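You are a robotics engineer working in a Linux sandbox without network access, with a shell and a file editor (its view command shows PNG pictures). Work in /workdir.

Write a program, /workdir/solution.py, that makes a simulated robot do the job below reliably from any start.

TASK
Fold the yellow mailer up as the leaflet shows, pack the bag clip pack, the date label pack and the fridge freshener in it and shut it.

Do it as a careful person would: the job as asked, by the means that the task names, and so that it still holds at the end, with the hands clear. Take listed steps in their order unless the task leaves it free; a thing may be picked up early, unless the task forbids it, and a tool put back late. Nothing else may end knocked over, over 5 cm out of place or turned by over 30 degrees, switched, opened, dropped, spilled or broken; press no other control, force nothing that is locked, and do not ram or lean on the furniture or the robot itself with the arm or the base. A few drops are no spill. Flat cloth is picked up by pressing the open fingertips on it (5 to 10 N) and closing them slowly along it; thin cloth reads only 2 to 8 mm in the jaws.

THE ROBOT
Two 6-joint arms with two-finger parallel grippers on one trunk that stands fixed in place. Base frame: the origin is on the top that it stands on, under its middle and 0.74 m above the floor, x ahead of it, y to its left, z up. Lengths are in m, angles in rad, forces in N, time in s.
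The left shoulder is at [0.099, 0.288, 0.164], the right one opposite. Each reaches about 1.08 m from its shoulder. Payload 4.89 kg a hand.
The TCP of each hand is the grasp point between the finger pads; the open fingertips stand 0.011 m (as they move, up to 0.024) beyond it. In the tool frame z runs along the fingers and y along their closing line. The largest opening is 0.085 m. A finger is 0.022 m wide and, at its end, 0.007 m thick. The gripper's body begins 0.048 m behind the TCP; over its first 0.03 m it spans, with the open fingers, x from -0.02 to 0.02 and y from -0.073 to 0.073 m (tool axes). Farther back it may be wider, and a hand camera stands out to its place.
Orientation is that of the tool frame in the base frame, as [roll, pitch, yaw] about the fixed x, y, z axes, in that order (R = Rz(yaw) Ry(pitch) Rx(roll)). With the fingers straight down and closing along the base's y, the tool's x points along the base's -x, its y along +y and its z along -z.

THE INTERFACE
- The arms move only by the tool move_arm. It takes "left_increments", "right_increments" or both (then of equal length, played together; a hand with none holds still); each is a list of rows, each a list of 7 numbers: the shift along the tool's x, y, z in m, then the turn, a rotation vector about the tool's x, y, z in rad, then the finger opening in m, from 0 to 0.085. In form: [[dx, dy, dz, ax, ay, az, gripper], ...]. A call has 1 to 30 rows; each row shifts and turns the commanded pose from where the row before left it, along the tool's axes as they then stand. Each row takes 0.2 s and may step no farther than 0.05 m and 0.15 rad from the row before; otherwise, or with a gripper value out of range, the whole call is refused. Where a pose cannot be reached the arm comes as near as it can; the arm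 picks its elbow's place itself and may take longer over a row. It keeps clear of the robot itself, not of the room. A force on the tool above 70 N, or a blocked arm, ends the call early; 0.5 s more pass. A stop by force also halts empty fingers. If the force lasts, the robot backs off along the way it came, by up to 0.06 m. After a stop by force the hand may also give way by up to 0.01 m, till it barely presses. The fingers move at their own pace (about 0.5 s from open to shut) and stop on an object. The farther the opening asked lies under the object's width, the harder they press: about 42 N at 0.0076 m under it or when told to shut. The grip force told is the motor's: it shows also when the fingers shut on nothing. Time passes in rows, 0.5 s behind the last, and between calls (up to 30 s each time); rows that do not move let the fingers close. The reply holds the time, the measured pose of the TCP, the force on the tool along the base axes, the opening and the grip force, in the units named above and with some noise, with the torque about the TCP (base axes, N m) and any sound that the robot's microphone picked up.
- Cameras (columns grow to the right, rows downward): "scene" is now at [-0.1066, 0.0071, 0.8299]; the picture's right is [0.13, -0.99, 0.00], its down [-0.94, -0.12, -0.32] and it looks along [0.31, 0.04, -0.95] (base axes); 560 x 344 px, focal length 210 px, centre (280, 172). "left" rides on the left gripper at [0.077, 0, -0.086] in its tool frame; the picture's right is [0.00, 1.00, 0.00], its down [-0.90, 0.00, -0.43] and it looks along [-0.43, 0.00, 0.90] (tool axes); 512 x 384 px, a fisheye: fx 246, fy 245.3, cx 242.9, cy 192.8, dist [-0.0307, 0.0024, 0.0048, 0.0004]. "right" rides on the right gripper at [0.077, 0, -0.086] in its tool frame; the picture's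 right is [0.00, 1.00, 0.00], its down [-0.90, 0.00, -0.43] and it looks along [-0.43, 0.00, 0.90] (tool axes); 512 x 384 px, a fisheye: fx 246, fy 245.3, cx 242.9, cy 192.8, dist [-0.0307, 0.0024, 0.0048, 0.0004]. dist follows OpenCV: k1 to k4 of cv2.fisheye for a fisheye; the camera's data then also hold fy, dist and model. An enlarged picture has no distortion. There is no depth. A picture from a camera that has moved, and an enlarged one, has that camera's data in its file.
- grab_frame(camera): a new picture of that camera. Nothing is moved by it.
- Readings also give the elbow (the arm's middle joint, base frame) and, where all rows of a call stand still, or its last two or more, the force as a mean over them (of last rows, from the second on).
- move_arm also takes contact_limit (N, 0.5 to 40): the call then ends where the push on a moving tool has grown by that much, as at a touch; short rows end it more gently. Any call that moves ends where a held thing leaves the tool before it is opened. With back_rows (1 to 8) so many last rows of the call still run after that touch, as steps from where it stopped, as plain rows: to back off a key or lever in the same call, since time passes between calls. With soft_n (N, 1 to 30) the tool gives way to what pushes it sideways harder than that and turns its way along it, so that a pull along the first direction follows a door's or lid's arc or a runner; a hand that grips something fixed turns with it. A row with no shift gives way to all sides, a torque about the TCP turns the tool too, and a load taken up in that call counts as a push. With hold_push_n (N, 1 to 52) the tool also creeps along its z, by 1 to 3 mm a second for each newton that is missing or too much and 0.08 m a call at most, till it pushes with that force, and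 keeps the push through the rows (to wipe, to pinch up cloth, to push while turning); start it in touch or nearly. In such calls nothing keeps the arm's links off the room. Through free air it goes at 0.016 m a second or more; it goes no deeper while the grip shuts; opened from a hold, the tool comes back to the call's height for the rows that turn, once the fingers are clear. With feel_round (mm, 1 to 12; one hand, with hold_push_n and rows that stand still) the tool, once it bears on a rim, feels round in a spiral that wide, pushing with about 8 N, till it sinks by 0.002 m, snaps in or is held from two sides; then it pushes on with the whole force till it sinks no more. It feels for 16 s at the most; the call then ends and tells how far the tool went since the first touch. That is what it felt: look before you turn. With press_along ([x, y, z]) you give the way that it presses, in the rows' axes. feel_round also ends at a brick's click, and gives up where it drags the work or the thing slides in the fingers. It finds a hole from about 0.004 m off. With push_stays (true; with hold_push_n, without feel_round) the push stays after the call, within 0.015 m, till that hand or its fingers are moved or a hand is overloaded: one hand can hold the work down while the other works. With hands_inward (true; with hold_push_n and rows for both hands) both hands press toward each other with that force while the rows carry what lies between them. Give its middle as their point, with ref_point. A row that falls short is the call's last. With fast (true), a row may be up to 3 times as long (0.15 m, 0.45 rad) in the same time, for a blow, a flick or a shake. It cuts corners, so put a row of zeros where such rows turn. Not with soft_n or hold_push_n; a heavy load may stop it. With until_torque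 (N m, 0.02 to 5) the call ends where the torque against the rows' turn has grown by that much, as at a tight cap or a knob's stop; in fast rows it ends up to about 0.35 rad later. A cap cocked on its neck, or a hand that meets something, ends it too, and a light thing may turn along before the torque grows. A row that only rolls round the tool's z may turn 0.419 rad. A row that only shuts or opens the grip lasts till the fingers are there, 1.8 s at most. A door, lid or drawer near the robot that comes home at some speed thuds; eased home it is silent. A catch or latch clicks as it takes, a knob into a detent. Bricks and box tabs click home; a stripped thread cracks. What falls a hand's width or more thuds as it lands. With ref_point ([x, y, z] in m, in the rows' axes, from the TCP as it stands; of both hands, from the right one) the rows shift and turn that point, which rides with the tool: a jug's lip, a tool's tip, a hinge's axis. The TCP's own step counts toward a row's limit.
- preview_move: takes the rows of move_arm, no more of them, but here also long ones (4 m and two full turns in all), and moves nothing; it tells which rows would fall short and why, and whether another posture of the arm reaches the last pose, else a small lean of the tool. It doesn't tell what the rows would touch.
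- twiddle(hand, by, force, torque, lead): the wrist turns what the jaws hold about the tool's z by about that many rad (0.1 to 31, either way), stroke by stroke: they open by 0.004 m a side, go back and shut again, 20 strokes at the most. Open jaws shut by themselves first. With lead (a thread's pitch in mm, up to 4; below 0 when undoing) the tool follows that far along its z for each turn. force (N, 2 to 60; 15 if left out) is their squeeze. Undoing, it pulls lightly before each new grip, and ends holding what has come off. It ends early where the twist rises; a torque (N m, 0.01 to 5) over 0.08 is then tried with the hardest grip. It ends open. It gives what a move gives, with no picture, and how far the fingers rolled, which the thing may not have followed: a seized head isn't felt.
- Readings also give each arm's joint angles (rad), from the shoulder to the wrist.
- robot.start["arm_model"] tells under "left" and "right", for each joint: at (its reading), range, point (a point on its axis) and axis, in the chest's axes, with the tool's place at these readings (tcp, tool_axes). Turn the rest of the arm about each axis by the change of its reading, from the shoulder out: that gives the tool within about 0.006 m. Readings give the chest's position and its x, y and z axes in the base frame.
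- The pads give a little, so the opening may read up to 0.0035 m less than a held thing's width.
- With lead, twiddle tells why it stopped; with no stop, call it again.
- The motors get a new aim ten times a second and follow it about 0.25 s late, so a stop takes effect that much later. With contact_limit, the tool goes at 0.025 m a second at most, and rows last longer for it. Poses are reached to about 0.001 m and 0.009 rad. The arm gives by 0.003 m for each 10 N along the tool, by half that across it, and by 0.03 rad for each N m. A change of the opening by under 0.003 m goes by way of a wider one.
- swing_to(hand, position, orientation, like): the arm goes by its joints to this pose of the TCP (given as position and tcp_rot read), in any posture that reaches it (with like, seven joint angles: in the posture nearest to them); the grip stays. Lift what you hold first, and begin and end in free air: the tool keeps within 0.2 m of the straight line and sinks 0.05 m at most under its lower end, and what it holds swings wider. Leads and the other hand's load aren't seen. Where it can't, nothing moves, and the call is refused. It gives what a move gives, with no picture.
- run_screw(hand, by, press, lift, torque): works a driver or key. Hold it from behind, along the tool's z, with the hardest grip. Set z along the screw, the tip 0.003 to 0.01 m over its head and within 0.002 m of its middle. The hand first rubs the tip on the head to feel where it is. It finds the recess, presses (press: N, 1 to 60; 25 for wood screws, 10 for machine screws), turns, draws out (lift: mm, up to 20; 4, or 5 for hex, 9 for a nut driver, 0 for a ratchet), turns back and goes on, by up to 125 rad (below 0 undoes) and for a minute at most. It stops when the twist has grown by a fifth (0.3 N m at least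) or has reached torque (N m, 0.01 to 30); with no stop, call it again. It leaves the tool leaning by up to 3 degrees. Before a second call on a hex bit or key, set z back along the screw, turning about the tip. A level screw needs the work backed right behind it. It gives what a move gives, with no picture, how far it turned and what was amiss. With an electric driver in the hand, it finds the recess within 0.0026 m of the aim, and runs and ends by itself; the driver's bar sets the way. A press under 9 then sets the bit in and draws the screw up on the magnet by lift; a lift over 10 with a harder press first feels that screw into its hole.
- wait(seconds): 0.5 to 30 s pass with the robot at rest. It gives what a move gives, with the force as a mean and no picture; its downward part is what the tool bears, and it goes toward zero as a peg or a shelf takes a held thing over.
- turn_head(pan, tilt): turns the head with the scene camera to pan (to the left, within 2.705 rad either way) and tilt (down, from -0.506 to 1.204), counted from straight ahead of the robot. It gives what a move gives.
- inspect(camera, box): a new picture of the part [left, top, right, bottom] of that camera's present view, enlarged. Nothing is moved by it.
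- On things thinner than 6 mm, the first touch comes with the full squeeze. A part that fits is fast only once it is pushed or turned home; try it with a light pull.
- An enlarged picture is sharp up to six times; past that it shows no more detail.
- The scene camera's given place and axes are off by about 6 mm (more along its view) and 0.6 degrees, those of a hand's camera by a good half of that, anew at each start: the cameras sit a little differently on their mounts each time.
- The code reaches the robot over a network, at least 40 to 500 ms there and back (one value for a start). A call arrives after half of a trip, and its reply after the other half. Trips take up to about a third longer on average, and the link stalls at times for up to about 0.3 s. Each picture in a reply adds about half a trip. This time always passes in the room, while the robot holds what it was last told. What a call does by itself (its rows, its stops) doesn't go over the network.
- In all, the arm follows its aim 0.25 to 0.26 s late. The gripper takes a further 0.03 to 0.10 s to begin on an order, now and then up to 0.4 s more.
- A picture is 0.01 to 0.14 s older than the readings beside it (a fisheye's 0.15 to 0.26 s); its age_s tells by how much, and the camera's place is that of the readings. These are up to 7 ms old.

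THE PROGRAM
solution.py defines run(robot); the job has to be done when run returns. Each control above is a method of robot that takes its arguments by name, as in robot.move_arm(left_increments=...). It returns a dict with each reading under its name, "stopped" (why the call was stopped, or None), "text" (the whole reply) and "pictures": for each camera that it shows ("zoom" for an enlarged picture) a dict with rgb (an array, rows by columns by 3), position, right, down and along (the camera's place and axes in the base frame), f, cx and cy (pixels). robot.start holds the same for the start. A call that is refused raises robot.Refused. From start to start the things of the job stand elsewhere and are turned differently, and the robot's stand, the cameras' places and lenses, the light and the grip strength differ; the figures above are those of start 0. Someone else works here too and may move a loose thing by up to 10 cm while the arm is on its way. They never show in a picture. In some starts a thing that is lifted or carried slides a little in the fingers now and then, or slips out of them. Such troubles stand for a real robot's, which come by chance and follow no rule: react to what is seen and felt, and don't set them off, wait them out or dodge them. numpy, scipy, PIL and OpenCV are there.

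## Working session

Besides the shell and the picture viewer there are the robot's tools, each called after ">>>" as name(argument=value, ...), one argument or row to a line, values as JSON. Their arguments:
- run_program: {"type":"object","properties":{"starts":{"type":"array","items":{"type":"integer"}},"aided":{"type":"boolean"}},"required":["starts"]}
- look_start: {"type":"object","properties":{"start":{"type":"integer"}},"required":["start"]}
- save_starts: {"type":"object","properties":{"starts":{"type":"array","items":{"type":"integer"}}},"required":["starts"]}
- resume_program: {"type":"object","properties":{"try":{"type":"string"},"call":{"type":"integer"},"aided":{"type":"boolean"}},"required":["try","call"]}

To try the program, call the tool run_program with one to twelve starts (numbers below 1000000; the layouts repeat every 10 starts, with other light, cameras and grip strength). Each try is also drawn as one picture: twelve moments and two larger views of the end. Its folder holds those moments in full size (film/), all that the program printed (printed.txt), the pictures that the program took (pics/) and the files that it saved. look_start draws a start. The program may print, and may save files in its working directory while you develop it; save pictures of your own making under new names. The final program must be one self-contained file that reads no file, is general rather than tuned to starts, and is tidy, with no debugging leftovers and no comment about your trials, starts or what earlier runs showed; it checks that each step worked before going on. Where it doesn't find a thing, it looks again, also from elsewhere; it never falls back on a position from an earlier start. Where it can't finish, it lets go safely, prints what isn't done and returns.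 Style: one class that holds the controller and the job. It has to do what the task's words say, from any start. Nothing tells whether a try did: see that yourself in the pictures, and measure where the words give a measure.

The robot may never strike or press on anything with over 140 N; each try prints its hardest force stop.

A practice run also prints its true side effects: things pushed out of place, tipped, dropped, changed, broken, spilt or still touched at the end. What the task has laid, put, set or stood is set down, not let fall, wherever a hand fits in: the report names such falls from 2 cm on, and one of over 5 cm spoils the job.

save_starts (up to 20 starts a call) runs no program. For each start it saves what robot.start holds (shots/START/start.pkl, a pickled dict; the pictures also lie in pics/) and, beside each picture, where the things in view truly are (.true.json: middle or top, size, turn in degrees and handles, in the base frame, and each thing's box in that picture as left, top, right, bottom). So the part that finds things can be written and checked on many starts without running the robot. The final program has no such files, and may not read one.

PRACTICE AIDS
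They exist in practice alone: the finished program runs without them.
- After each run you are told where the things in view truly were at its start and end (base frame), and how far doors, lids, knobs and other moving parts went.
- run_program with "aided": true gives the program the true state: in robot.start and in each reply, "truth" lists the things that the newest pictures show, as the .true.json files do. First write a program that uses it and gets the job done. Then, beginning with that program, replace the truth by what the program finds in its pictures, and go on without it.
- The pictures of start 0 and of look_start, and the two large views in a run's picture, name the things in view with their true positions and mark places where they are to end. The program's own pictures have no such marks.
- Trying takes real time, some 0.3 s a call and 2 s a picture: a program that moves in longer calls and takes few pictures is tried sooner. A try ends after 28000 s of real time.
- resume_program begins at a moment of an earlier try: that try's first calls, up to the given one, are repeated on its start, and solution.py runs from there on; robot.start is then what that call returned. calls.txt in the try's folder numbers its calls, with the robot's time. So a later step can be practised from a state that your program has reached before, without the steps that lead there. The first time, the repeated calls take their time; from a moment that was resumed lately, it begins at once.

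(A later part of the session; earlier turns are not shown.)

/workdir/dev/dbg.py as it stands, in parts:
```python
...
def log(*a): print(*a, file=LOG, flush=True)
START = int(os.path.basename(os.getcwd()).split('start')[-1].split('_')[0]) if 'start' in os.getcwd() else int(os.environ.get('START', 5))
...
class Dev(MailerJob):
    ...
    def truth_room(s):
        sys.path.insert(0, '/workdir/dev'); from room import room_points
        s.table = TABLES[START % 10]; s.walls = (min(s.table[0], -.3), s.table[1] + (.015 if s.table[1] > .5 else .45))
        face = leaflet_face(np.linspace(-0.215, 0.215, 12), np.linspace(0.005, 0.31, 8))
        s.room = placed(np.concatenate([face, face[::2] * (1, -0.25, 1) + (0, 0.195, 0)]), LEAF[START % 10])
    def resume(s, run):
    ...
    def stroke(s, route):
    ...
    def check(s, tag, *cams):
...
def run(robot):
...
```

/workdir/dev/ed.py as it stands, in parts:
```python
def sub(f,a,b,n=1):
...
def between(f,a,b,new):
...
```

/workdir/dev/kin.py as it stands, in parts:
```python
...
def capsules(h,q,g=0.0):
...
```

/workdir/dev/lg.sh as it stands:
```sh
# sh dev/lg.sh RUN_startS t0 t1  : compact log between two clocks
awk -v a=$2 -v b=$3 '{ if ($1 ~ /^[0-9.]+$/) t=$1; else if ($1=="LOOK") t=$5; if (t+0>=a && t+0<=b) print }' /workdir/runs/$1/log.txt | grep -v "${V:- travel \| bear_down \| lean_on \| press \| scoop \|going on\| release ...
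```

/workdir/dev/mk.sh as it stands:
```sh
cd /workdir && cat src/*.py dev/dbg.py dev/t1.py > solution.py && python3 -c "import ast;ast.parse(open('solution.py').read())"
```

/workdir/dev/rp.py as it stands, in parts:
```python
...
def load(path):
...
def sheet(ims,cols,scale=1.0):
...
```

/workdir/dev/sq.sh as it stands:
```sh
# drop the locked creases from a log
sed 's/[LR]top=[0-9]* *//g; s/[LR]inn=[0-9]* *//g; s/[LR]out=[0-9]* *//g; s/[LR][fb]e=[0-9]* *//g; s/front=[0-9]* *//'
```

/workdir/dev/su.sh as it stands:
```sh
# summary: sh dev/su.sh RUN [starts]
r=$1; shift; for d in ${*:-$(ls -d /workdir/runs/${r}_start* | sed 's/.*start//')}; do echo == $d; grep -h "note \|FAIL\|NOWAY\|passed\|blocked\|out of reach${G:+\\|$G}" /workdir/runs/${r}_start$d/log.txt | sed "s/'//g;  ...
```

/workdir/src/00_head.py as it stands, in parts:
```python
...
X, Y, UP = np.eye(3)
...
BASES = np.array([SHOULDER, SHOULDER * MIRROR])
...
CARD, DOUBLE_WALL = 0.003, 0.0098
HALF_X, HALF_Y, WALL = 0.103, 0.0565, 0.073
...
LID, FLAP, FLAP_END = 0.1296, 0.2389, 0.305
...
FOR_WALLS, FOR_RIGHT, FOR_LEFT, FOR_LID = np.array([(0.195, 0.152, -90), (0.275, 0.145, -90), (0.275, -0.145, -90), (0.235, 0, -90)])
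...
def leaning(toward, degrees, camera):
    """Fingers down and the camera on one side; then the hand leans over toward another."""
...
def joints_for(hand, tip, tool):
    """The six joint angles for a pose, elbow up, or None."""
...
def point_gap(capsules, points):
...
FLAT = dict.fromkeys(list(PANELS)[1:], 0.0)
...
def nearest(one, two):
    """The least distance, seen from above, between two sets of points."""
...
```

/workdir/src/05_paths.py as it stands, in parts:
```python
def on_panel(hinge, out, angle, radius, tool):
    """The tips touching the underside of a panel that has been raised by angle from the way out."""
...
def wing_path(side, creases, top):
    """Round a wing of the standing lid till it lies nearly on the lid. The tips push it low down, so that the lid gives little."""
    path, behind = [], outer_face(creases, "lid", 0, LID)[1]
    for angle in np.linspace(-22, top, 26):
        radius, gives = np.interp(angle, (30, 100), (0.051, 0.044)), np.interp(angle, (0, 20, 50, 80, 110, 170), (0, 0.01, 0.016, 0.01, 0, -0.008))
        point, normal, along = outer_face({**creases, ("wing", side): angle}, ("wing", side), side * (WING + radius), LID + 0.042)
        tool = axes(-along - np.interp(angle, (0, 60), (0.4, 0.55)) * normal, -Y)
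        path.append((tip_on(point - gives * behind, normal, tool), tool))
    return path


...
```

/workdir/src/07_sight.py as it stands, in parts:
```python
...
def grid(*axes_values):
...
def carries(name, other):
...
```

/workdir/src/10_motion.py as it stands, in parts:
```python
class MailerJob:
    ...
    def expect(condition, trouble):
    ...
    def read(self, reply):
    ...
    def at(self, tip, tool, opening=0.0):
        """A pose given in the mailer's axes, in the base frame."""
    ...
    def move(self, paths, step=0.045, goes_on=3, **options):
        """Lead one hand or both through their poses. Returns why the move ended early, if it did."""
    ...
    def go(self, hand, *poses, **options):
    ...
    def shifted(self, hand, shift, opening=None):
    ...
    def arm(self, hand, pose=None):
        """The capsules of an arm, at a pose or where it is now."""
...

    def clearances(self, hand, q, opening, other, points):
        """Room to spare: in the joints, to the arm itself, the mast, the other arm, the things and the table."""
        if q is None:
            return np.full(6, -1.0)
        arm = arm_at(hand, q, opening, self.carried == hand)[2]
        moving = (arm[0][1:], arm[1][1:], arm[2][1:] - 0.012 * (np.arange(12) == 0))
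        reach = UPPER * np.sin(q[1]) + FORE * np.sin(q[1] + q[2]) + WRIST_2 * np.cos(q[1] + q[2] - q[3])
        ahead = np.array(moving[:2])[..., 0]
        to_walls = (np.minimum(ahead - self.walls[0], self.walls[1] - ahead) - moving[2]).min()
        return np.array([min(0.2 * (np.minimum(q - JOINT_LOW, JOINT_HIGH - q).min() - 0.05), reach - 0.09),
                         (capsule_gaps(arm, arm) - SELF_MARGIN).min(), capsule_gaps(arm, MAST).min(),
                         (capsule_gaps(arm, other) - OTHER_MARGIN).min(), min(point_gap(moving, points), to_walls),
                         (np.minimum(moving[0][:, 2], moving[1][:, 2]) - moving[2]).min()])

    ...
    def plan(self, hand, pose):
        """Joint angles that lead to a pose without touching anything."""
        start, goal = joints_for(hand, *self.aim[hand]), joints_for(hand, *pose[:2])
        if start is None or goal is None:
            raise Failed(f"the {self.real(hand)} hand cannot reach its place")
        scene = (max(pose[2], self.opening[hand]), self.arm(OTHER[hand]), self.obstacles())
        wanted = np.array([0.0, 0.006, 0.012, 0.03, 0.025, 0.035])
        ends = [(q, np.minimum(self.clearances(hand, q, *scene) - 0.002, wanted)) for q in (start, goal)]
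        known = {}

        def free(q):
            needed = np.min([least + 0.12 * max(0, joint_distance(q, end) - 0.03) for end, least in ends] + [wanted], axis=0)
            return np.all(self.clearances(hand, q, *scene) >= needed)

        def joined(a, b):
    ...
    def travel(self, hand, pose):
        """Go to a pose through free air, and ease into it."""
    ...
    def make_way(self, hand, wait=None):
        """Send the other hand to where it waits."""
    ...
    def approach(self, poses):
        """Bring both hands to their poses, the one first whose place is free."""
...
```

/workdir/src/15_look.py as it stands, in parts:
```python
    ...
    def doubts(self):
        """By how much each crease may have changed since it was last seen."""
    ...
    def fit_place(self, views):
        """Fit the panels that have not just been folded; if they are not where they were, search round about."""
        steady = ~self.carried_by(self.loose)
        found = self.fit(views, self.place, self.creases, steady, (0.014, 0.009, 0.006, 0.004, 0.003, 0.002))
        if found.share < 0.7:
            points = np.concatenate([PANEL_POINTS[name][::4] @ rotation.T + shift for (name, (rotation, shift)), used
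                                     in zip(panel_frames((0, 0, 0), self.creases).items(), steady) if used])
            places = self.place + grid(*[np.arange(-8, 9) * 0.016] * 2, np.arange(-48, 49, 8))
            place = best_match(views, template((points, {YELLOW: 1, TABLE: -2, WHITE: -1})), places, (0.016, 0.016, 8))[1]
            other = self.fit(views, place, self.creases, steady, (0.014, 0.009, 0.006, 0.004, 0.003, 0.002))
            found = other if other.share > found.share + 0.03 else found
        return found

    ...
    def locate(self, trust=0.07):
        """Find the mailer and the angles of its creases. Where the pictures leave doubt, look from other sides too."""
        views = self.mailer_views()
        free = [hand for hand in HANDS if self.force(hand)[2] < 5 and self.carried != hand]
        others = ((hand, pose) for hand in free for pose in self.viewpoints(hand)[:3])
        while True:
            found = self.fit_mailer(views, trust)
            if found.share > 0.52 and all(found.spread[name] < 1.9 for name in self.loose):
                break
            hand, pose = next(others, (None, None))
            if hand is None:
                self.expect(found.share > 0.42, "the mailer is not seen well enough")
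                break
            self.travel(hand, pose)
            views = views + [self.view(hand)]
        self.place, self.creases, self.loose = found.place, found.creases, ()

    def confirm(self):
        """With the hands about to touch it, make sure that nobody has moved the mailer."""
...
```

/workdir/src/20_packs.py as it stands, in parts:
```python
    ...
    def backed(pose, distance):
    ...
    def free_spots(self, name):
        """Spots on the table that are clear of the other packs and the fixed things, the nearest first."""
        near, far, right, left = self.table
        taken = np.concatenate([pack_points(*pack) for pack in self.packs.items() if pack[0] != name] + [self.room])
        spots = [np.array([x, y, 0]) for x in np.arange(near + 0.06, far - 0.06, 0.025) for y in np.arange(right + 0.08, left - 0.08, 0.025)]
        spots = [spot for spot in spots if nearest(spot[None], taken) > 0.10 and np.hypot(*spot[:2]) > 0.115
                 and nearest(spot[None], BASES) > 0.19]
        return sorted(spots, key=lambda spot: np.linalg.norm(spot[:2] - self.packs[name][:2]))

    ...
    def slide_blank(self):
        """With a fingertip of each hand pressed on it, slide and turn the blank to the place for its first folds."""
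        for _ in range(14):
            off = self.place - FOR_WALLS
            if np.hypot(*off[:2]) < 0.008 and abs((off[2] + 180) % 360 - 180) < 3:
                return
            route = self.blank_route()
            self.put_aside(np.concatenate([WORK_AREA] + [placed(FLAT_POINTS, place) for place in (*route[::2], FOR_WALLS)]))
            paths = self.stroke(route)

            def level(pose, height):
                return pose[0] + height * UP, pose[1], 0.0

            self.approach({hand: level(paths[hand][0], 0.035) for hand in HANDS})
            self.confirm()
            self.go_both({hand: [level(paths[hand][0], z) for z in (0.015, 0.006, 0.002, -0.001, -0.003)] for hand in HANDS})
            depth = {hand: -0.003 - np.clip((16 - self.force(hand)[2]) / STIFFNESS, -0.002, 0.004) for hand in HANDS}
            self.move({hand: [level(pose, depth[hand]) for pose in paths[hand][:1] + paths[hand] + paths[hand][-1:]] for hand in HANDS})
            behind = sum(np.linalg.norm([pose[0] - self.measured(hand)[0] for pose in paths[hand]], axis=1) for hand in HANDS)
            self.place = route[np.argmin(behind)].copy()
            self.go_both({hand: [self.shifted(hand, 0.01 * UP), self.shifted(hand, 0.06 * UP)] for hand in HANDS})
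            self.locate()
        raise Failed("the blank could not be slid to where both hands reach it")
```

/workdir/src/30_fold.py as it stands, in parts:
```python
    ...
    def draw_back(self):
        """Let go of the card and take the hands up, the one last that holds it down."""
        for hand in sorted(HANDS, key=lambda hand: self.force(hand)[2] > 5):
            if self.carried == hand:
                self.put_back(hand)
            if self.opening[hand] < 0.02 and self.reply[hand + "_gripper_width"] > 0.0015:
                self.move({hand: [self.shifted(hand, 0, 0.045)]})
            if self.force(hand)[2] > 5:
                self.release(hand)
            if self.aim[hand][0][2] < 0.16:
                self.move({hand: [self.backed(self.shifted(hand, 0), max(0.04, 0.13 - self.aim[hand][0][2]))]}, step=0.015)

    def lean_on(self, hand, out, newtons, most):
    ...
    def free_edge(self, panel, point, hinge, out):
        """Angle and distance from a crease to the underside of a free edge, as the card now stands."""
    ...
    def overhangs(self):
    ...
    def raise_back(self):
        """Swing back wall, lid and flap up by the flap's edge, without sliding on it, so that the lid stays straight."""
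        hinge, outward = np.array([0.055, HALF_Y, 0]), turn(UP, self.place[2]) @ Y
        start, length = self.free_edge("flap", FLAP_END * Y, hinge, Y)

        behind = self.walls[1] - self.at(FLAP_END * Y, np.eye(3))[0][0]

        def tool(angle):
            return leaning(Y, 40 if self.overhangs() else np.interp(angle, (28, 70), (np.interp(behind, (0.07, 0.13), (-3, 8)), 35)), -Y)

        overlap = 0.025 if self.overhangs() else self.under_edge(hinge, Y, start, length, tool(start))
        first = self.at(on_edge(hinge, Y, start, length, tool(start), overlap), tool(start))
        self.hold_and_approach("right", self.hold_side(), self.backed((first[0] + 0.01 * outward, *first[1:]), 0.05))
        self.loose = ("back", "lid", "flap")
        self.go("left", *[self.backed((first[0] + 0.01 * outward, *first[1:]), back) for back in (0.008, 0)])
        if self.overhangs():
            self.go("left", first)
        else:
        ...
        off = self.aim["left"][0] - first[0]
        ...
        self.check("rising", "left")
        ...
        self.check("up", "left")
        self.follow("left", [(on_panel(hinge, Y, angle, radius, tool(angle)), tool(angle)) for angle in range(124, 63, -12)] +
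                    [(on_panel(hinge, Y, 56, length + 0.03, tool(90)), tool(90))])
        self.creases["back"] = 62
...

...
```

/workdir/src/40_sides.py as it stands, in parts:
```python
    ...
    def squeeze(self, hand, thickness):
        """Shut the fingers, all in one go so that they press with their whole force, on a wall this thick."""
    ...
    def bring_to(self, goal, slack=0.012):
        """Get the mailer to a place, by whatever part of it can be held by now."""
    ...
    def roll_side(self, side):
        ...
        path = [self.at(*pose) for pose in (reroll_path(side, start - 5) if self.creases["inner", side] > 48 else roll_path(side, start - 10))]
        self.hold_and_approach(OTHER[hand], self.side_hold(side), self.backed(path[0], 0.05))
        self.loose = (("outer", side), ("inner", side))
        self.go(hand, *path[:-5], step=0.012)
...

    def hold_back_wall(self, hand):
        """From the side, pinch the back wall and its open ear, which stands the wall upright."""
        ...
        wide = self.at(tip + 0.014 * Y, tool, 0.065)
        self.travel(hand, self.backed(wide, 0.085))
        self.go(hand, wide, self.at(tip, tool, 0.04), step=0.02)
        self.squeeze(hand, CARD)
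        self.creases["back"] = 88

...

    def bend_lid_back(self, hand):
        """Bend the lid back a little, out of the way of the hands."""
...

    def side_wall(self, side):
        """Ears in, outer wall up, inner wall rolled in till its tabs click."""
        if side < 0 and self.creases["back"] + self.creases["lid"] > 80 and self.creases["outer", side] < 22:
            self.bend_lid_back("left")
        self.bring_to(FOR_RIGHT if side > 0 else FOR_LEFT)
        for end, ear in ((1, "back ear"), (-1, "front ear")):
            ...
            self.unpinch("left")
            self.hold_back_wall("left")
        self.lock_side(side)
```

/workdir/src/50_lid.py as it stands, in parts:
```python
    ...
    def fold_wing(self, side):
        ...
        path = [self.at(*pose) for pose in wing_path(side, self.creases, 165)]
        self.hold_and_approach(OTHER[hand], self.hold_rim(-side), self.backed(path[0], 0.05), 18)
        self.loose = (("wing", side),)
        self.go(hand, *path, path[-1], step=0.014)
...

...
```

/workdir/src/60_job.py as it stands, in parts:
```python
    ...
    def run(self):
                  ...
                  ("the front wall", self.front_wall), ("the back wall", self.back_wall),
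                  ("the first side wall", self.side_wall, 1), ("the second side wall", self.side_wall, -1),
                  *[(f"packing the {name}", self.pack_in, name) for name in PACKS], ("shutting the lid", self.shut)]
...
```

```bash
cd /workdir && cat > dev/e1.py <<'E'
exec(open('/workdir/dev/ed.py').read())
sub('src/20_packs.py', '''        spots = [spot for spot in spots if nearest(spot[None], taken) > 0.10 and np.hypot(*spot[:2]) > 0.115
                 and nearest(spot[None], BASES) > 0.19]''', '''        spots = [spot for spot in spots if nearest(spot[None], taken) > 0.10 and np.hypot(max(0, spot[0]), spot[1]) > 0.125
                 and nearest(spot[None], BASES) > 0.19]''')
sub('src/10_motion.py', 'wanted = np.array([0.0, 0.006, 0.012, 0.03, 0.025, 0.035])', 'wanted = np.array([0.0, 0.006, 0.025, 0.03, 0.025, 0.035])')
sub('src/20_packs.py', 'paths = self.stroke(route)', 'paths = self.stroke(route[:20])')
sub('src/15_look.py', '''            places = self.place + grid(*[np.arange(-8, 9) * 0.016] * 2, np.arange(-48, 49, 8))''',
 '''            most = 176 if self.creases["front"] < 4 else 48
            places = self.place + grid(*[np.arange(-9, 10) * 0.016] * 2, np.arange(-most, most + 1, 8))''')
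between('src/40_sides.py', '    def bend_lid_back', '    def side_wall', '''    def bend_lid_back(self):
        """With the back wall held, bend the lid back a little, out of the way of the hands."""
        self.bring_to(FOR_RIGHT, 0.02)
        hinge, tool = np.array([0.02, HALF_Y, WALL]), leaning(-Y, 30, -Y)
        start = min(58, 155 - self.creases["back"] - self.creases["lid"])
        path = [self.at(on_panel(hinge, -Y, angle, 0.085, tool), tool) for angle in np.linspace(start, 131, 7)]
        self.draw_back()
        self.make_way("left")
        self.hold_back_wall("left", look=True)
        self.travel("right", path[0])
        self.loose = ("lid", "flap")
        self.go("right", *path[1:], path[-1], step=0.02)
        self.check("lid back", "right")
        self.go("right", *path[-2:1:-1])
        self.draw_back()
        self.creases.update(back=83, lid=-15)
        self.locate()
        self.expect(self.creases["back"] + self.creases["lid"] < 78, "the lid does not stay back")

''')
sub('src/40_sides.py', '''        if side < 0 and self.creases["back"] + self.creases["lid"] > 80 and self.creases["outer", side] < 22:
            self.bend_lid_back("left")
''', '')
sub('src/40_sides.py', 'def hold_back_wall(self, hand):', 'def hold_back_wall(self, hand, look=False):')
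sub('src/40_sides.py', '''        self.travel(hand, self.backed(wide, 0.085))
''', '''        self.travel(hand, self.backed(wide, 0.085))
        if look:
            self.confirm()
''')
sub('src/60_job.py', '''("the first side wall", self.side_wall, 1), ("the second side wall", self.side_wall, -1),''',
 '''("the first side wall", self.side_wall, 1), ("bending the lid back", self.bend_lid_back),
                  ("the second side wall", self.side_wall, -1),''')
sub('src/30_fold.py', '''        start, length = self.free_edge("flap", FLAP_END * Y, hinge, Y)

        behind = self.walls[1] - self.at(FLAP_END * Y, np.eye(3))[0][0]

        def tool(angle):
            return leaning(Y, 40 if self.overhangs() else np.interp(angle, (28, 70), (np.interp(behind, (0.07, 0.13), (-3, 8)), 35)), -Y)
''', '''        start, length = self.free_edge("flap", FLAP_END * Y, hinge, Y)
        behind = self.walls[1] - self.at(FLAP_END * Y, np.eye(3))[0][0]
        leans = [np.interp(behind, (0.07, 0.13), ends) for ends in ((-3, 8), (22, 31), (35, 35))]

        def tool(angle):
            return leaning(Y, 40 if self.overhangs() else np.interp(angle, (28, 66, 90), leans), -Y)
''')
sub('src/30_fold.py', '''for angle in range(124, 63, -12)] +
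                    [(on_panel(hinge, Y, 56, length + 0.03, tool(90)), tool(90))])''', '''for angle in range(124, 75, -12)] +
                    [(on_panel(hinge, Y, 74, length + 0.035, tool(76)), tool(76))])''')
sub('src/50_lid.py', '''self.backed(path[0], 0.05), 18)
        self.loose = (("wing", side),)''', '''self.backed(path[0], 0.05))
        self.loose = ("lid", ("wing", side))''')
sub('src/05_paths.py', '(0, 0.01, 0.016, 0.01, 0, -0.008)', '(0, 0.01, 0.016, 0.01, 0, -0.01)')
sub('src/15_look.py', '''                self.expect(found.share > 0.42, "the mailer is not seen well enough")
''', '''                if found.share < 0.42 and self.creases["back"] > 40:
                    self.loose = tuple(name for name in FLAT if name in self.loose or carries("back", name) and self.doubts()[name] > 1)
                self.expect(found.share > 0.42, "the mailer is not seen well enough")
''')
E
python3 dev/e1.py; printf '\n\nGUARD, CHECKS, UNTIL = False, True, 99\ndef main(j):\n    j.run(); log("END", j.reply["clock"])\n' > dev/t0.py; cp dev/t0.py dev/t1.py; sh dev/mk.sh; sed -i 's/(.015 if s.table\[1\] > .5/(.005 if s.table[1] > .5/' dev/dbg.py; sh dev/mk.sh; G="FAIL\|RETRY\|NOWAY" sh dev/dr.sh 0 1 2 3 4 5 6 7 8 9 | grep -v "^The\|^==" | cut -c1-200; grep -h tight /tmp/o?.txt | awk '{print $3,$4,$5,$6,$7}' | sort | uniq -c | head -30
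```

```text
  tight 614.0 ['send', 'draw_back'] (np.float64(-0.003), 'self', 'left')
  tight 778.4 ['send', 'fold_flap'] (np.float64(0.002), 'other', 'right')
clock 827.6 calls 371 cpu 27.1 [  0.235   0.    -90.   ] {}
  tight 636.2 ['send', 'draw_back'] (np.float64(-0.003), 'self', 'left')
  tight 820.0 ['send', 'fold_flap'] (np.float64(0.002), 'other', 'right')
clock 869.0 calls 386 cpu 30.2 [  0.235   0.    -90.   ] {}
  tight 656.2 ['send', 'draw_back'] (np.float64(-0.003), 'self', 'left')
  tight 814.4 ['send', 'fold_flap'] (np.float64(0.002), 'other', 'right')
clock 863.6 calls 385 cpu 41.8 [  0.235   0.    -90.   ] {}
  NOWAY right [ 0.36 -0.4   0.38] [-0. -0. -1.] q [-0.4  -0.51  1.79  1.28  1.57 -0.46] [179.  68. 126. 401. 151. 114.] other [0.33 0.24 0.03]
  NOWAY right [0.276 0.125 0.14 ] [ 0.5   0.   -0.87] q [1.17 0.27 1.9  2.4  2.05 1.12] [148.  43.  75.  38.  18. 114.] other [0.33 0.24 0.03]
  note RETRY there is no free way for the left hand ['bend_lid_back', 'travel', 'plan', 'plan']
  NOWAY right [ 0.36 -0.4   0.38] [-0. -0. -1.] q [-0.4  -0.51  1.79  1.28  1.57 -0.46] [179.  68. 126. 401. 151. 114.] other [0.33 0.24 0.03]
  NOWAY right [0.276 0.125 0.14 ] [ 0.5   0.   -0.87] q [1.17 0.27 1.9  2.4  2.05 1.12] [148.  43.  75.  38.  18. 114.] other [0.33 0.24 0.03]
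  note RETRY there is no free way for the left hand ['bend_lid_back', 'travel', 'plan', 'plan']
  NOWAY right [ 0.36 -0.4   0.38] [-0. -0. -1.] q [-0.4  -0.51  1.79  1.28  1.57 -0.46] [179.  68. 126. 401. 151. 114.] other [0.33 0.24 0.03]
  NOWAY right [0.276 0.125 0.14 ] [ 0.5   0.   -0.87] q [1.17 0.27 1.9  2.4  2.05 1.12] [148.  43.  75.  38.  18. 114.] other [0.33 0.24 0.03]
  note RETRY there is no free way for the left hand ['bend_lid_back', 'travel', 'plan', 'plan']
  NOWAY right [ 0.36 -0.4   0.38] [-0. -0. -1.] q [-0.4  -0.51  1.79  1.28  1.57 -0.46] [179.  68. 126. 401. 151. 114.] other [0.33 0.24 0.03]
  NOWAY right [0.276 0.125 0.14 ] [ 0.5   0.   -0.87] q [1.17 0.27 1.9  2.4  2.05 1.12] [148.  43.  75.  38.  18. 114.] other [0.33 0.24 0.03]
  note RETRY there is no free way for the left hand ['bend_lid_back', 'travel', 'plan', 'plan']
  NOWAY right [ 0.36 -0.4   0.38] [-0. -0. -1.] q [-0.4  -0.51  1.79  1.28  1.57 -0.46] [179.  68. 126. 401. 151. 114.] other [0.33 0.24 0.03]
  NOWAY right [0.276 0.125 0.14 ] [ 0.5   0.   -0.87] q [1.17 0.27 1.9  2.4  2.05 1.12] [148.  43.  75.  38.  18. 114.] other [0.33 0.24 0.03]
  note RETRY there is no free way for the left hand ['bend_lid_back', 'travel', 'plan', 'plan']
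  NOWAY right [ 0.36 -0.4   0.38] [-0. -0. -1.] q [-0.4  -0.51  1.79  1.28  1.57 -0.46] [179.  68. 126. 401. 151. 114.] other [0.33 0.24 0.03]
  NOWAY right [0.276 0.125 0.14 ] [ 0.5   0.   -0.87] q [1.17 0.27 1.9  2.4  2.05 1.12] [148.  43.  75.  38.  18. 114.] other [0.33 0.24 0.03]
  note RETRY there is no free way for the left hand ['bend_lid_back', 'travel', 'plan', 'plan']
  NOWAY right [ 0.36 -0.4   0.38] [-0. -0. -1.] q [-0.4  -0.51  1.79  1.28  1.57 -0.46] [179.  68. 126. 401. 151. 114.] other [0.33 0.24 0.03]
  NOWAY right [0.276 0.125 0.14 ] [ 0.5   0.   -0.87] q [1.17 0.27 1.9  2.4  2.05 1.12] [148.  43.  75.  38.  18. 114.] other [0.33 0.24 0.03]
  note RETRY there is no free way for the left hand ['bend_lid_back', 'travel', 'plan', 'plan']
  NOWAY right [ 0.36 -0.4   0.38] [-0. -0. -1.] q [-0.4  -0.51  1.79  1.28  1.57 -0.46] [179.  68. 126. 401. 151. 114.] other [0.33 0.24 0.03]
  NOWAY right [0.276 0.125 0.14 ] [ 0.5   0.   -0.87] q [1.17 0.27 1.9  2.4  2.05 1.12] [148.  43.  75.  38.  18. 114.] other [0.33 0.24 0.03]
  note RETRY there is no free way for the left hand ['bend_lid_back', 'travel', 'plan', 'plan']
  tight 320.6 ['send', 'release'] (np.float64(0.002), 'other', 'right')
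Not done: bending the lid back, the second side wall, packing the date label pack, packing the fridge freshener, packing the bag clip pack, shutting the lid (there is no free way for the left hand).
clock 493.4 calls 231 cpu 62.1 [  0.275   0.145 -90.   ] {'frid': array([  0.287,  -0.451, -50.   ]), 'bag ': array([ 0.33,  0.51, 71.  ]), 'date': array([-0.095,  0.185,  0.   ])}
  tight 632.4 ['send', 'draw_back'] (np.float64(-0.003), 'self', 'left')
  tight 813.8 ['send', 'fold_flap'] (np.float64(0.002), 'other', 'right')
clock 863.0 calls 384 cpu 29.6 [  0.235   0.    -90.   ] {}
  tight 623.2 ['send', 'draw_back'] (np.float64(-0.003), 'self', 'right')
  tight 799.0 ['send', 'fold_flap'] (np.float64(0.002), 'other', 'left')
clock 848.4 calls 369 cpu 24.8 [  0.235   0.    -90.   ] {}
  tight 631.6 ['send', 'draw_back'] (np.float64(-0.003), 'self', 'right')
  tight 823.4 ['send', 'fold_flap'] (np.float64(0.002), 'other', 'left')
clock 872.6 calls 385 cpu 19.5 [  0.235   0.    -90.   ] {}
  tight 631.0 ['send', 'draw_back'] (np.float64(-0.003), 'self', 'right')
  tight 814.8 ['send', 'fold_flap'] (np.float64(0.002), 'other', 'left')
clock 863.6 calls 383 cpu 19.0 [  0.205   0.    -90.   ] {}
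  tight 622.2 ['send', 'draw_back'] (np.float64(-0.003), 'self', 'right')
  tight 792.0 ['send', 'fold_flap'] (np.float64(0.002), 'other', 'left')
clock 841.0 calls 375 cpu 24.0 [  0.235   0.    -90.   ] {}
  tight 654.6 ['send', 'draw_back'] (np.float64(-0.003), 'self', 'left')
  tight 845.8 ['send', 'fold_flap'] (np.float64(0.002), 'other', 'right')
clock 894.8 calls 389 cpu 25.7 [  0.235   0.    -90.   ] {}
      5 ['send', 'draw_back'] (np.float64(-0.003), 'self', 'left')
      4 ['send', 'draw_back'] (np.float64(-0.003), 'self', 'right')
      1 ['send', 'draw_back'] (np.float64(-0.004), 'room', 'left')
      5 ['send', 'draw_back'] (np.float64(-0.012), 'self', 'left')
      4 ['send', 'draw_back'] (np.float64(-0.012), 'self', 'right')
      1 ['send', 'draw_back'] (np.float64(-0.034), 'room', 'left')
      1 ['send', 'fold_back'] (np.float64(0.003), 'room', 'left')
      4 ['send', 'fold_flap'] (np.float64(0.002), 'other', 'left')
      5 ['send', 'fold_flap'] (np.float64(0.002), 'other', 'right')
     25 ['send', 'press'] (np.float64(-0.008), 'self', 'left')
     20 ['send', 'press'] (np.float64(-0.008), 'self', 'right')
      4 ['send', 'release'] (np.float64(0.002), 'other', 'left')
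      6 ['send', 'release'] (np.float64(0.002), 'other', 'right')
      1 ['send', 'scoop'] (np.float64(-0.004), 'room', 'left')
      5 ['send', 'travel'] (np.float64(-0.005), 'self', 'left')
      4 ['send', 'travel'] (np.float64(-0.005), 'self', 'right')
     20 ['send', 'travel'] (np.float64(-0.008), 'self', 'left')
     16 ['send', 'travel'] (np.float64(-0.008), 'self', 'right')
      1 ['send', 'travel'] (np.float64(-0.025), 'room', 'left')
      1 ['send', 'travel'] (np.float64(0.002), 'room', 'left')
      2 ['send', 'travel'] (np.float64(0.003), 'room', 'left')
```

```bash
cd /workdir && grep -H "room" /tmp/o?.txt | cut -c1-120; grep MARK /tmp/d7/log.txt | head -6; grep -h "self'" /tmp/o5.txt | cut -c1-100; grep MARK /tmp/d5/log.txt | cut -c5-
```

```text
/tmp/o5.txt:  tight 229.8 ['send', 'draw_back'] (np.float64(-0.004), 'room', 'left')
/tmp/o5.txt:  tight 238.2 ['send', 'travel'] (np.float64(0.002), 'room', 'left')
/tmp/o7.txt:  tight 195.6 ['send', 'scoop'] (np.float64(-0.004), 'room', 'left')
/tmp/o7.txt:  tight 199.8 ['send', 'travel'] (np.float64(0.003), 'room', 'left')
/tmp/o7.txt:  tight 227.0 ['send', 'travel'] (np.float64(0.003), 'room', 'left')
/tmp/o7.txt:  tight 234.4 ['send', 'fold_back'] (np.float64(0.003), 'room', 'left')
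/tmp/o7.txt:  tight 237.6 ['send', 'draw_back'] (np.float64(-0.034), 'room', 'left')
/tmp/o7.txt:  tight 246.0 ['send', 'travel'] (np.float64(-0.025), 'room', 'left')
#### MARK 0 survey () clock 0.0
#### MARK 1 lay_out () clock 9.6
#### MARK 2 front_wall () clock 141.8
#### MARK 3 back_wall () clock 179.6
#### MARK 4 side_wall (1,) clock 237.6
#### MARK 5 bend_lid_back () clock 433.8
  tight 478.8 ['send', 'travel'] (np.float64(-0.005), 'self', 'right')
  tight 483.0 ['send', 'press'] (np.float64(-0.008), 'self', 'right')
  tight 494.0 ['send', 'travel'] (np.float64(-0.008), 'self', 'right')
  tight 498.0 ['send', 'press'] (np.float64(-0.008), 'self', 'right')
  tight 511.8 ['send', 'travel'] (np.float64(-0.008), 'self', 'right')
  tight 513.4 ['send', 'press'] (np.float64(-0.008), 'self', 'right')
  tight 523.0 ['send', 'travel'] (np.float64(-0.008), 'self', 'right')
  tight 526.2 ['send', 'press'] (np.float64(-0.008), 'self', 'right')
  tight 544.2 ['send', 'travel'] (np.float64(-0.008), 'self', 'right')
  tight 545.8 ['send', 'press'] (np.float64(-0.008), 'self', 'right')
  tight 620.2 ['send', 'draw_back'] (np.float64(-0.012), 'self', 'right')
  tight 623.2 ['send', 'draw_back'] (np.float64(-0.003), 'self', 'right')
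 MARK 0 survey () clock 0.0
 MARK 1 lay_out () clock 8.6
 MARK 2 front_wall () clock 134.6
 MARK 3 back_wall () clock 172.2
 MARK 4 side_wall (1,) clock 229.8
 MARK 5 bend_lid_back () clock 427.6
 MARK 6 side_wall (-1,) clock 452.8
 MARK 7 pack_in ('date label pack',) clock 621.8
 MARK 8 pack_in ('fridge freshener',) clock 669.4
 MARK 9 pack_in ('bag clip pack',) clock 704.8
 MARK 10 shut () clock 747.6
```

```bash
cd /workdir && cat > dev/e1.py <<'E'
exec(open('/workdir/dev/ed.py').read())
sub('src/10_motion.py', '''        ahead = np.array(moving[:2])[..., 0]
        to_walls = (np.minimum(ahead - self.walls[0], self.walls[1] - ahead) - moving[2]).min()
''', '')
sub('src/10_motion.py', 'min(point_gap(moving, points), to_walls)', 'min(point_gap(moving, points), self.wall_gap(moving))')
sub('src/10_motion.py', '''    def clearances(self''', '''    def wall_gap(self, capsules):
        ahead = np.array(capsules[:2])[..., 0]
        return (np.minimum(ahead - self.walls[0], self.walls[1] - ahead) - capsules[2]).min()

    def clearances(self''')
sub('src/30_fold.py', '''                self.move({hand: [self.backed(self.shifted(hand, 0), max(0.04, 0.13 - self.aim[hand][0][2]))]}, step=0.015)
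''', '''                rise = max(0.04, 0.13 - self.aim[hand][0][2])
                pose = self.backed(self.shifted(hand, 0), rise)
                if joints_for(hand, *pose[:2]) is None or self.wall_gap(self.arm(hand, pose)) < 0.01:
                    pose = self.shifted(hand, rise * UP)
                self.move({hand: [pose]}, step=0.015)
''')
sub('src/40_sides.py', '''    def hold_back_wall(self, hand, look=False):
        """From the side, pinch the back wall and its open ear, which stands the wall upright."""
        out = X if hand == "right" else -X
        tip, tool = 0.091 * out + (0, HALF_Y, 0.028), leaning(out, 55, out)
        wide = self.at(tip + 0.014 * Y, tool, 0.065)
        self.travel(hand, self.backed(wide, 0.085))
        if look:
            self.confirm()
        self.go(hand, wide, self.at(tip, tool, 0.04), step=0.02)
        self.squeeze(hand, CARD)
''', '''    def hold_back_wall(self, other=None):
        """From the left, pinch the back wall and its open ear, which stands the wall upright. other: where the right hand waits."""
        tip, tool = np.array([-0.091, HALF_Y, 0.028]), leaning(-X, 55, -X)
        wide = self.at(tip + 0.014 * Y, tool, 0.065)
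        if other:
            self.approach({"left": self.backed(wide, 0.085), "right": other})
            self.confirm()
        else:
            self.travel("left", self.backed(wide, 0.085))
        self.go("left", wide, self.at(tip, tool, 0.04), step=0.02)
        self.squeeze("left", CARD)
''')
sub('src/40_sides.py', 'self.hold_back_wall("left")\n', 'self.hold_back_wall()\n')
sub('src/40_sides.py', '''        self.draw_back()
        self.make_way("left")
        self.hold_back_wall("left", look=True)
        self.travel("right", path[0])
        self.loose = ("lid", "flap")
        self.go("right", *path[1:], path[-1], step=0.02)''', '''        self.hold_back_wall(self.backed(path[0], 0.06))
        self.loose = ("lid", "flap")
        self.go("right", *path, path[-1], step=0.02)''')
sub('src/40_sides.py', 'start = min(58, 155', 'start = min(52, 150')
sub('src/40_sides.py', 'for angle in np.linspace(start, 131, 7)', 'for angle in np.linspace(start, 131, 8)')
E
python3 dev/e1.py; sh dev/mk.sh; cat > /tmp/a.py <<'E'
exec(open('/workdir/dev/rp.py').read())
j,d=load('066_start27/looks/013*'); print(j.walls, j.table, j.place)
p=j.at(np.array([.054,.201,.222]),leaning(Y,35,-Y)); print(j.wall_gap(j.arm('left',p)))
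p=j.at(np.array([.079,.155,.080]),leaning(Y,46,Y)); print(j.wall_gap(j.arm('left',p)))
E
python3 /tmp/a.py;  G="FAIL\|RETRY\|NOWAY" sh dev/dr.sh 3 7 2 5 | grep -v "^The\|tight" | cut -c1-200; grep -H "room" /tmp/o[57].txt | cut -c1-120; for s in 25 27 28 22; do sh dev/cn.sh 066_start$s $(grep "MARK 5" runs/066_start$s/log.txt | awk '{print $NF}'); grep -B2 -m1 "^[0-9]* $(grep "MARK 5" runs/066_start$s/log.txt | awk '{print $NF}') s" runs/066_start$s/calls.txt|head -0; done
```

```text
(-0.3, np.float64(0.5950000000000011)) (np.float64(-0.11999999999999955), np.float64(0.5900000000000011), np.float64(-0.8799999999999997), np.float64(0.48000000000000154)) [  0.194   0.149 -89.91 ]
-0.003916505090860688
0.0003121068667695584
== 3
clock 813.6 calls 367 cpu 22.9 [  0.235   0.    -90.   ] {}
== 7
clock 852.2 calls 380 cpu 16.5 [  0.205   0.    -90.   ] {}
== 2
clock 853.6 calls 382 cpu 33.6 [  0.235   0.    -90.   ] {}
== 5
clock 838.2 calls 366 cpu 17.5 [  0.235   0.    -90.   ] {}
/tmp/o7.txt:  tight 195.6 ['send', 'scoop'] (np.float64(-0.004), 'room', 'left')
/tmp/o7.txt:  tight 199.8 ['send', 'travel'] (np.float64(0.003), 'room', 'left')
/tmp/o7.txt:  tight 227.0 ['send', 'travel'] (np.float64(0.003), 'room', 'left')
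/tmp/o7.txt:  tight 234.4 ['send', 'fold_back'] (np.float64(0.003), 'room', 'left')
/tmp/o7.txt:  tight 237.6 ['send', 'draw_back'] (np.float64(0.003), 'room', 'left')
300 528.7 s move_arm
273 461.4 s move_arm
286 515.5 s move_arm
332 588.0 s move_arm
```

```bash
cd /workdir && cat > dev/tr.py <<'E'


GUARD, CHECKS, UNTIL = False, True, 99
def main(j):
    j.resume('066_start%d' % START); j.run(); log('END', j.reply['clock'])
E
cp dev/tr.py dev/t1.py; sh dev/mk.sh
```

```text
(no output)
```

>>> resume_program(
  try="066_start28",
  call=286,
  aided=true,
)

```text
start 28: the program ran to its end; ended at 1060 s after 305 calls; force stops 0; side effects: none; picture: runs/069_start28/film.png
truly, at the start (base frame, m): yellow mailer middle [0.179, -0.065, 0.002], turned -111.0 degrees; bag clip pack middle [0.041, 0.141, 0.009], turned -61.0 degrees; yellow mailer inside top [0.183, -0.067, 0.003], turned -111.0 degrees; date label pack middle [0.154, 0.31, 0.008], turned -151.0 degrees; fridge freshener middle [0.196, -0.426, 0.009], turned 176.0 degrees; yellow mailer tuck flap middle [0.433, -0.165, 0.002], turned to -0.0 degrees (shut 90.0, open 0.0); yellow mailer right lid wing middle [0.307, -0.244, 0.002], turned to 0.0 degrees (shut 90.0, open 0.0); mailer leaflet middle [0.444, -0.553, 0.133], turned -101.0 degrees; yellow mailer lid middle [0.351, -0.133, 0.002], turned to -0.0 degrees (shut 90.0, open 0.0); yellow mailer left lid wing middle [0.394, -0.022, 0.002], turned to 0.0 degrees (shut 90.0, open 0.0); yellow mailer left back ear middle [0.31, 0.018, 0.002], turned to 0.0 degrees (shut 90.0, open 0.0); yellow mailer right back ear middle [0.219, -0.215, 0.002], turned to 0.0 degrees (shut 90.0, open 0.0); yellow mailer back wall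 middle [0.266, -0.099, 0.002], turned to -0.0 degrees (shut 90.0, open 0.0); yellow mailer left inner wall middle [0.259, 0.138, 0.002], turned to 0.0 degrees (shut 90.0, open 0.0); yellow mailer left wall top middle [0.245, 0.102, 0.002], turned to 0.0 degrees (shut 90.0, open 0.0); yellow mailer left outer wall middle [0.23, 0.065, 0.002], turned to -0.0 degrees (shut 90.0, open 0.0)
truly, at the end (base frame, m): yellow mailer middle [0.232, 0.005, 0.002], turned -87.0 degrees; date label pack middle [0.244, 0.008, 0.011], turned 3.0 degrees; fridge freshener middle [0.239, 0.005, 0.028], turned -178.0 degrees; mailer leaflet middle [0.444, -0.553, 0.133], turned -101.0 degrees
truly, parts that move: yellow mailer tuck flap turns from 90 (shut) to 0 (open) degrees: -0 at the start, -0.2 to 104.9 on the way, 44.8 at the end; yellow mailer right lid wing turns from 90 (shut) to 0 (open) degrees: 0 at the start, 0 to 167 on the way, 88.5 at the end; yellow mailer lid turns from 90 (shut) to 0 (open) degrees: -0 at the start, -34.5 to 86.1 on the way, 50.1 at the end; yellow mailer left lid wing turns from 90 (shut) to 0 (open) degrees: 0 at the start, -22.3 to 171.5 on the way, 89.2 at the end; yellow mailer left back ear turns from 90 (shut) to 0 (open) degrees: 0 at the start, -12.5 to 154.2 on the way, 89.5 at the end; yellow mailer right back ear turns from 90 (shut) to 0 (open) degrees: 0 at the start, -12.5 to 151.6 on the way, 89.5 at the end; yellow mailer back wall turns from 90 (shut) to 0 (open) degrees: -0 at the start, -0 to 143.5 on the way, 91 at the end; yellow mailer left inner wall turns from 90 (shut) to 0 (open) degrees: 0 at the start, 0 to 135.8 on the way, 99.5 at the end
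The mailer is folded, packed and shut.
```

```bash
cd /workdir; sh dev/su.sh 069; sh dev/lg.sh 069_start28 0 560 | sh dev/sq.sh; t=$(grep "MARK 10" runs/069_start28/log.txt | awk '{print int($NF)}'); W=200 sh dev/lg.sh 069_start28 $t 9999 | sh dev/sq.sh | grep "TRUTH\|LK\|^ M"
```

```text
== 28
the lid does not stay shut [shut, lower_lid]
resumed 515.5 515.5
#### MARK 5 bend_lid_back () clock 515.5
LK1 confirm 521.5 pics 3 share 0.64 err [0.8 1.4 0.6] Rtop-4
525.6 hold_back_wall l [-91 58 27] e [0.5 1.3 -0.6] F [0 0 0] w40.0 
526.7 squeeze l [-91 58 27] e [-0 -0.1 -0 ] F [0 0 0] w3.3/27N 
529.5 bend_lid_back r [19 103 137] e [-1.2 1 3 ] F [-1 -1 2] w0.0 H[1 2 1] 
 TRUTH lid back M[11 7 2.]/-91.0/t0 -4 lid=-34 Lwin=-9 back=90 -20 
531.4 bend_lid_back r [19 23 151] e [-0.6 1.1 1.4] F [0 0 0] w0.0 
LK2 locate 535.6 pics 3 share 0.71 lid~0.7 flap~0.9 err [1.3 1 0.8] Rwin+5 Rtop-4
 M[1 -1 2.]/-93.0/t0 Lwin=-9 lid=-14 -20 
#### MARK 6 side_wall (-1,) clock 535.6
LK3 confirm 550.0 pics 3 share 0.78 err [1.3 1 0.8] Rtop-4 Rfe-5
553.1 pinch_front l [-51 -56 45] e [-0.9 0.7 -0.5] F [1 0 0] w34.8 
554.2 squeeze l [-51 -56 44] e [0.1 -0.1 -0.1] F [-1 0 0] w2.8/27N 
LK18 locate 833.6 pics 3 share 0.75 err [0.2 0.6 0.4] lid-5 Ltop-3 Rtop-4 flap+3
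 M[1 -0 2.]/-88.0/t0 lid=-14 back=89 Lwin=-9
LK19 confirm 842.7 pics 3 share 0.77 err [0.2 0.6 0.4] Rtop-4 lid-5 Ltop-3
LK20 locate 851.2 pics 3 share 0.68 err [0.3 0.6 0.4] Rtop-4 lid-3 Ltop-3 Rfe-5
 M[1 -0 2.]/-90.0/t0 lid=-14 back=89 
LK21 confirm 858.6 pics 3 share 0.71 err [0.3 0.6 0.4] Ltop-3 lid-3
 TRUTH wing M[1 -2 2.]/-91.0/t0 Rwin=167 lid=-15 Lwin=-9 back=85
LK22 locate 871.5 pics 3 share 0.78 lid~0.6 Rwin~0.4 err [-0 0.1 0.4] Ltop-3 Rtop-4
 M[0 0 2.]/-91.0/t0 Rwin=87 Lwin=-9 back=85 lid=-15
LK23 confirm 886.8 pics 3 share 0.71 err [1 0.1 0.4] Rtop-4 Rfe-5
 TRUTH wing M[0 -2 2.]/-91.0/t0 Lwin=172 lid=-17 Rwin=87 
LK24 locate 900.3 pics 3 share 0.74 lid~0.7 Lwin~0.4 err [0.2 1.3 0.2] Rtop-4 Rfe-6 Ltop-3
 M[1 -0 2.]/-91.0/t0 Lwin=89 Rwin=87 back=83 lid=-15
 TRUTH flap M[1 -0 2.]/-91.0/t0 flap=105 lid=-30 Rwin=87 Lwin=89 back=83 
LK25 locate 919.4 pics 3 share 0.73 flap~0.6 err [0.7 1.2 0.1] Rtop-4 Ltop-3
 M[1 -1 2.]/-91.0/t0 flap=52 Rwin=87 back=83 lid=-14 Lwin=89 
 TRUTH closing M[-2 -6 2.]/-88.0/t0 flap=103 Rwin=89 lid=62 Lwin=89 back=91
LK26 locate 972.7 pics 6 share 0.60 lid~0.2 err [0.8 0.9 0.4] flap+29 Rtop-4 Rfe-6
 M[1 -1 2.]/-88.0/t0 flap=58 lid=36 Rwin=88 Lwin=89 back=90 
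LK27 locate 972.7 pics 3 share 0.70 err [0.9 1.1 0.4] Rtop-4 Rfe-6
 M[1 -1 2.]/-88.0/t0 flap=58 Rwin=88 lid=36 Lwin=89 
LK28 locate 972.7 pics 3 share 0.70 err [0.9 1.1 0.4] Rtop-4 Rfe-6
 M[1 -1 2.]/-88.0/t0 flap=58 Rwin=88 lid=36 Lwin=89 
LK29 confirm 984.0 pics 3 share 0.54 err [0.9 1.1 0.4] Rtop-4 Rfe-6 lid-15
 TRUTH closing M[-1 2 2.]/-87.0/t0 Rwin=89 lid=85 flap=31 Lwin=89 back=91
LK30 locate 1043.4 pics 9 share 0.45 lid~0.6 err [0.5 1.4 0.3] flap+43 lid+38 Rtop-4 Rfe-6
 M[1 -1 2.]/-87.0/t0 flap=45 lid=50 Rwin=88 Lwin=89 back=91 
```

```bash
cd /workdir && W=200 V=" bear_down " sh dev/lg.sh 069_start28 919 1000 | sh dev/sq.sh | cut -c1-150; for s in 20 23; do grep -A1 "TRUTH closing" runs/066_start$s/log.txt | sh dev/sq.sh | cut -c1-120; done; cat > /tmp/a.py <<'E'
exec(open('/workdir/dev/rp.py').read())
j,d=load('069_start28/looks/026*'); a=[v.rgb for v in j.views]
j,d=load('069_start28/looks/030*'); b=[v.rgb for v in j.views]
sheet([cv2.resize(x,(480,340)) for x in (a[0],a[3],a[4],b[0],b[3],b[6])],3)
E
python3 /tmp/a.py
```

```text
919.4 fold_flap l [0 82 249] e [-0.1 2.2 -2.9] F [-1 0 0] w50.0 H[1 -2 25] 
LK25 locate 919.4 pics 3 share 0.73 flap~0.6 err [0.7 1.2 0.1] Rtop-4 Ltop-3
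 M[1 -1 2.]/-91.0/t0 flap=52 Rwin=87 back=83 lid=-14 Lwin=89 
929.3 travel l [0 131 213] e [-0.4 0.6 -0.6] F [0 1 0] w43.8 H[1 -2 25] 
941.4 lower_lid l [-1 -42 81] e [-0.9 -3.3 1.9] F [-2 -4 4] w51.2/7N H[2 0 20] 
 TRUTH closing M[-2 -6 2.]/-88.0/t0 flap=103 Rwin=89 lid=62 Lwin=89 back=91
942.5 lower_lid l [-1 -42 77] e [-0.9 -4 1.8] F [-5 -4 5] w51.6/6N H[1 -1 20] 
 (going on)
949.9 lower_lid l [1 -38 175] e [0.7 -0.2 -0.3] F [0 -1 0] w44.8 H[2 -3 18] 
949.9 lower_lid l [1 -38 175] e [0.7 -0.2 -0.3] F [0 -1 0] w44.8 H[2 -3 18] 
951.2 release r [104 -11 70] e [-0.1 -0.2 -0.9] F [1 0 0] w58.4 
952.4 release r [105 -11 172] e [1.6 0 2.1] F [0 1 0] w58.4 
957.6 travel l [-43 41 170] e [-0.2 -1.3 -0.3] F [-1 0 0] w70.8 
962.4 travel l [0 61 169] e [0.1 1.3 -0.9] F [0 1 0] w70.8 
972.7 travel l [-1 -59 170] e [-0.6 0.5 0.2] F [1 0 0] w70.8 
LK26 locate 972.7 pics 6 share 0.60 lid~0.2 err [0.8 0.9 0.4] flap+29 Rtop-4 Rfe-6
 M[1 -1 2.]/-88.0/t0 flap=58 lid=36 Rwin=88 Lwin=89 back=90 
 note RETRY the lid does not stay shut [shut, lower_lid, expect]
LK27 locate 972.7 pics 3 share 0.70 err [0.9 1.1 0.4] Rtop-4 Rfe-6
 M[1 -1 2.]/-88.0/t0 flap=58 Rwin=88 lid=36 Lwin=89 
LK28 locate 972.7 pics 3 share 0.70 err [0.9 1.1 0.4] Rtop-4 Rfe-6
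 M[1 -1 2.]/-88.0/t0 flap=58 Rwin=88 lid=36 Lwin=89 
982.4 travel l [0 -17 187] e [0.1 -0.3 -0.5] F [0 0 0] w44.8 
984.0 travel r [102 -13 102] e [-1.1 0.9 -1.4] F [1 1 3] w50.1 
LK29 confirm 984.0 pics 3 share 0.54 err [0.9 1.1 0.4] Rtop-4 Rfe-6 lid-15
987.5 press r [102 -13 71] e [-1 0.7 3.1] F [1 -2 15] w51.6/4N 
996.6 lower_lid l [0 -48 84] e [0.4 0.7 4.7] F [-1 3 10] w45.4 H[1 -2 22] 
 TRUTH closing M[-1 2 2.]/-87.0/t0 Rwin=89 lid=85 flap=31 Lwin=89 back=91
997.6 lower_lid l [0 -46 81] e [0.3 2.3 6 ] F [-3 6 12] w46.1/3N H[1 -3 22] 
  TRUTH closing M[ 0. -1.  2.]/-90.0/t0 lid=93 Rwin=91 flap=86 back=88 Lwin=89
1380.8 lower_lid l [ -1 -38  76] e [-0.3  0.9  1.7] F [-1  1  5] w44.1 H[ 2  1 18] 
  TRUTH closing M[ 2. -1.  2.]/-91.0/t0 lid=89 Rwin=90 flap=91 back=90
1067.9 lower_lid l [ -1 -38  77] e [-0.7 -0.1  1.8] F [ 0 -1  2] w44.0 H[ 1  0 16] 
```

View /workdir/pics/a.png

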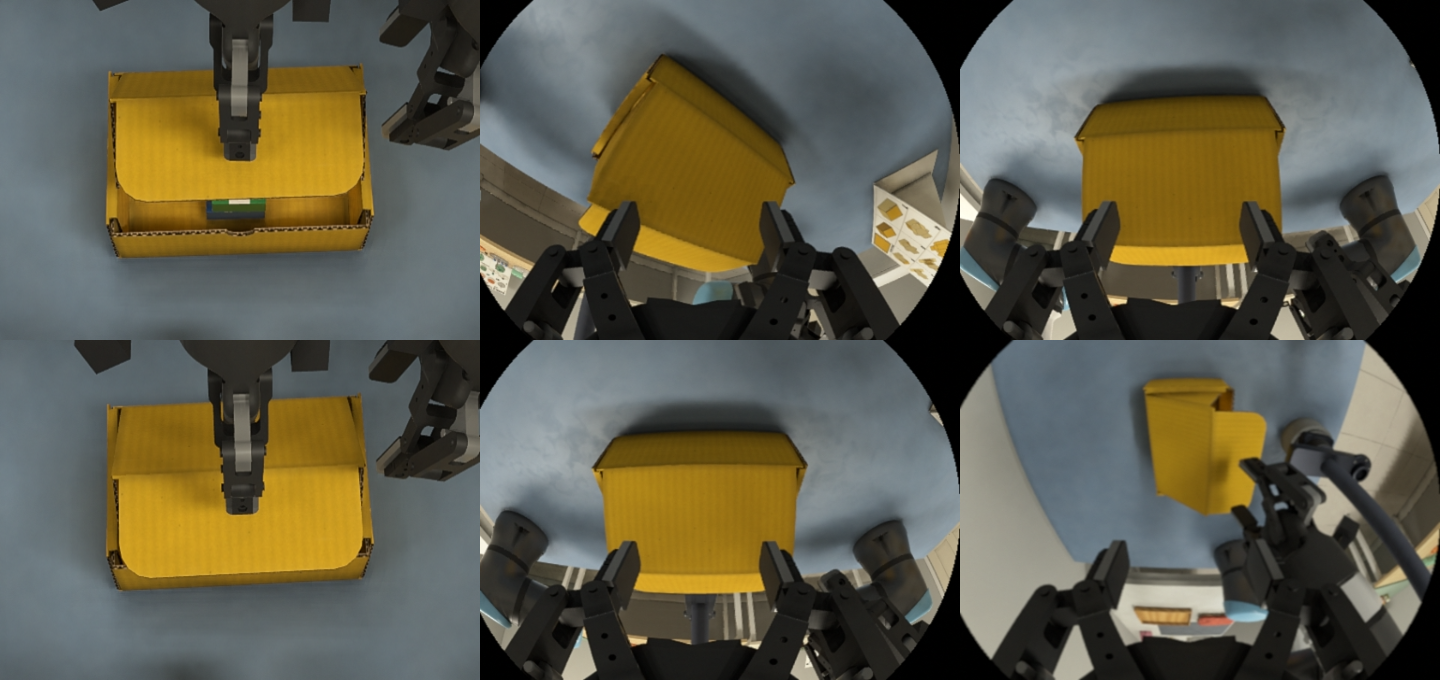

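```bash
cd /workdir && grep -n " 94[1-3]\.[0-9] s" runs/069_start28/calls.txt; grep " 93[0-9]\.[0-9] s" runs/069_start28/calls.txt; ls runs/069_start28/pics | awk -F_ '$1>545' | head -12; ls runs/069_start28/film
```

```text
535:535 941.4 s move_arm
536:536 941.6 s grab_frame
537:537 942.5 s move_arm
534 935.9 s move_arm
549_right.json
549_right.png
551_zoom.json
551_zoom.png
552_left.json
552_left.png
553_right.json
553_right.png
559_zoom.json
559_zoom.png
560_left.json
560_left.png
00_0s.png
01_51s.png
02_90s.png
03_135s.png
04_201s.png
05_260s.png
06_370s.png
07_461s.png
08_606s.png
09_829s.png
10_918s.png
11_1060s.png
```

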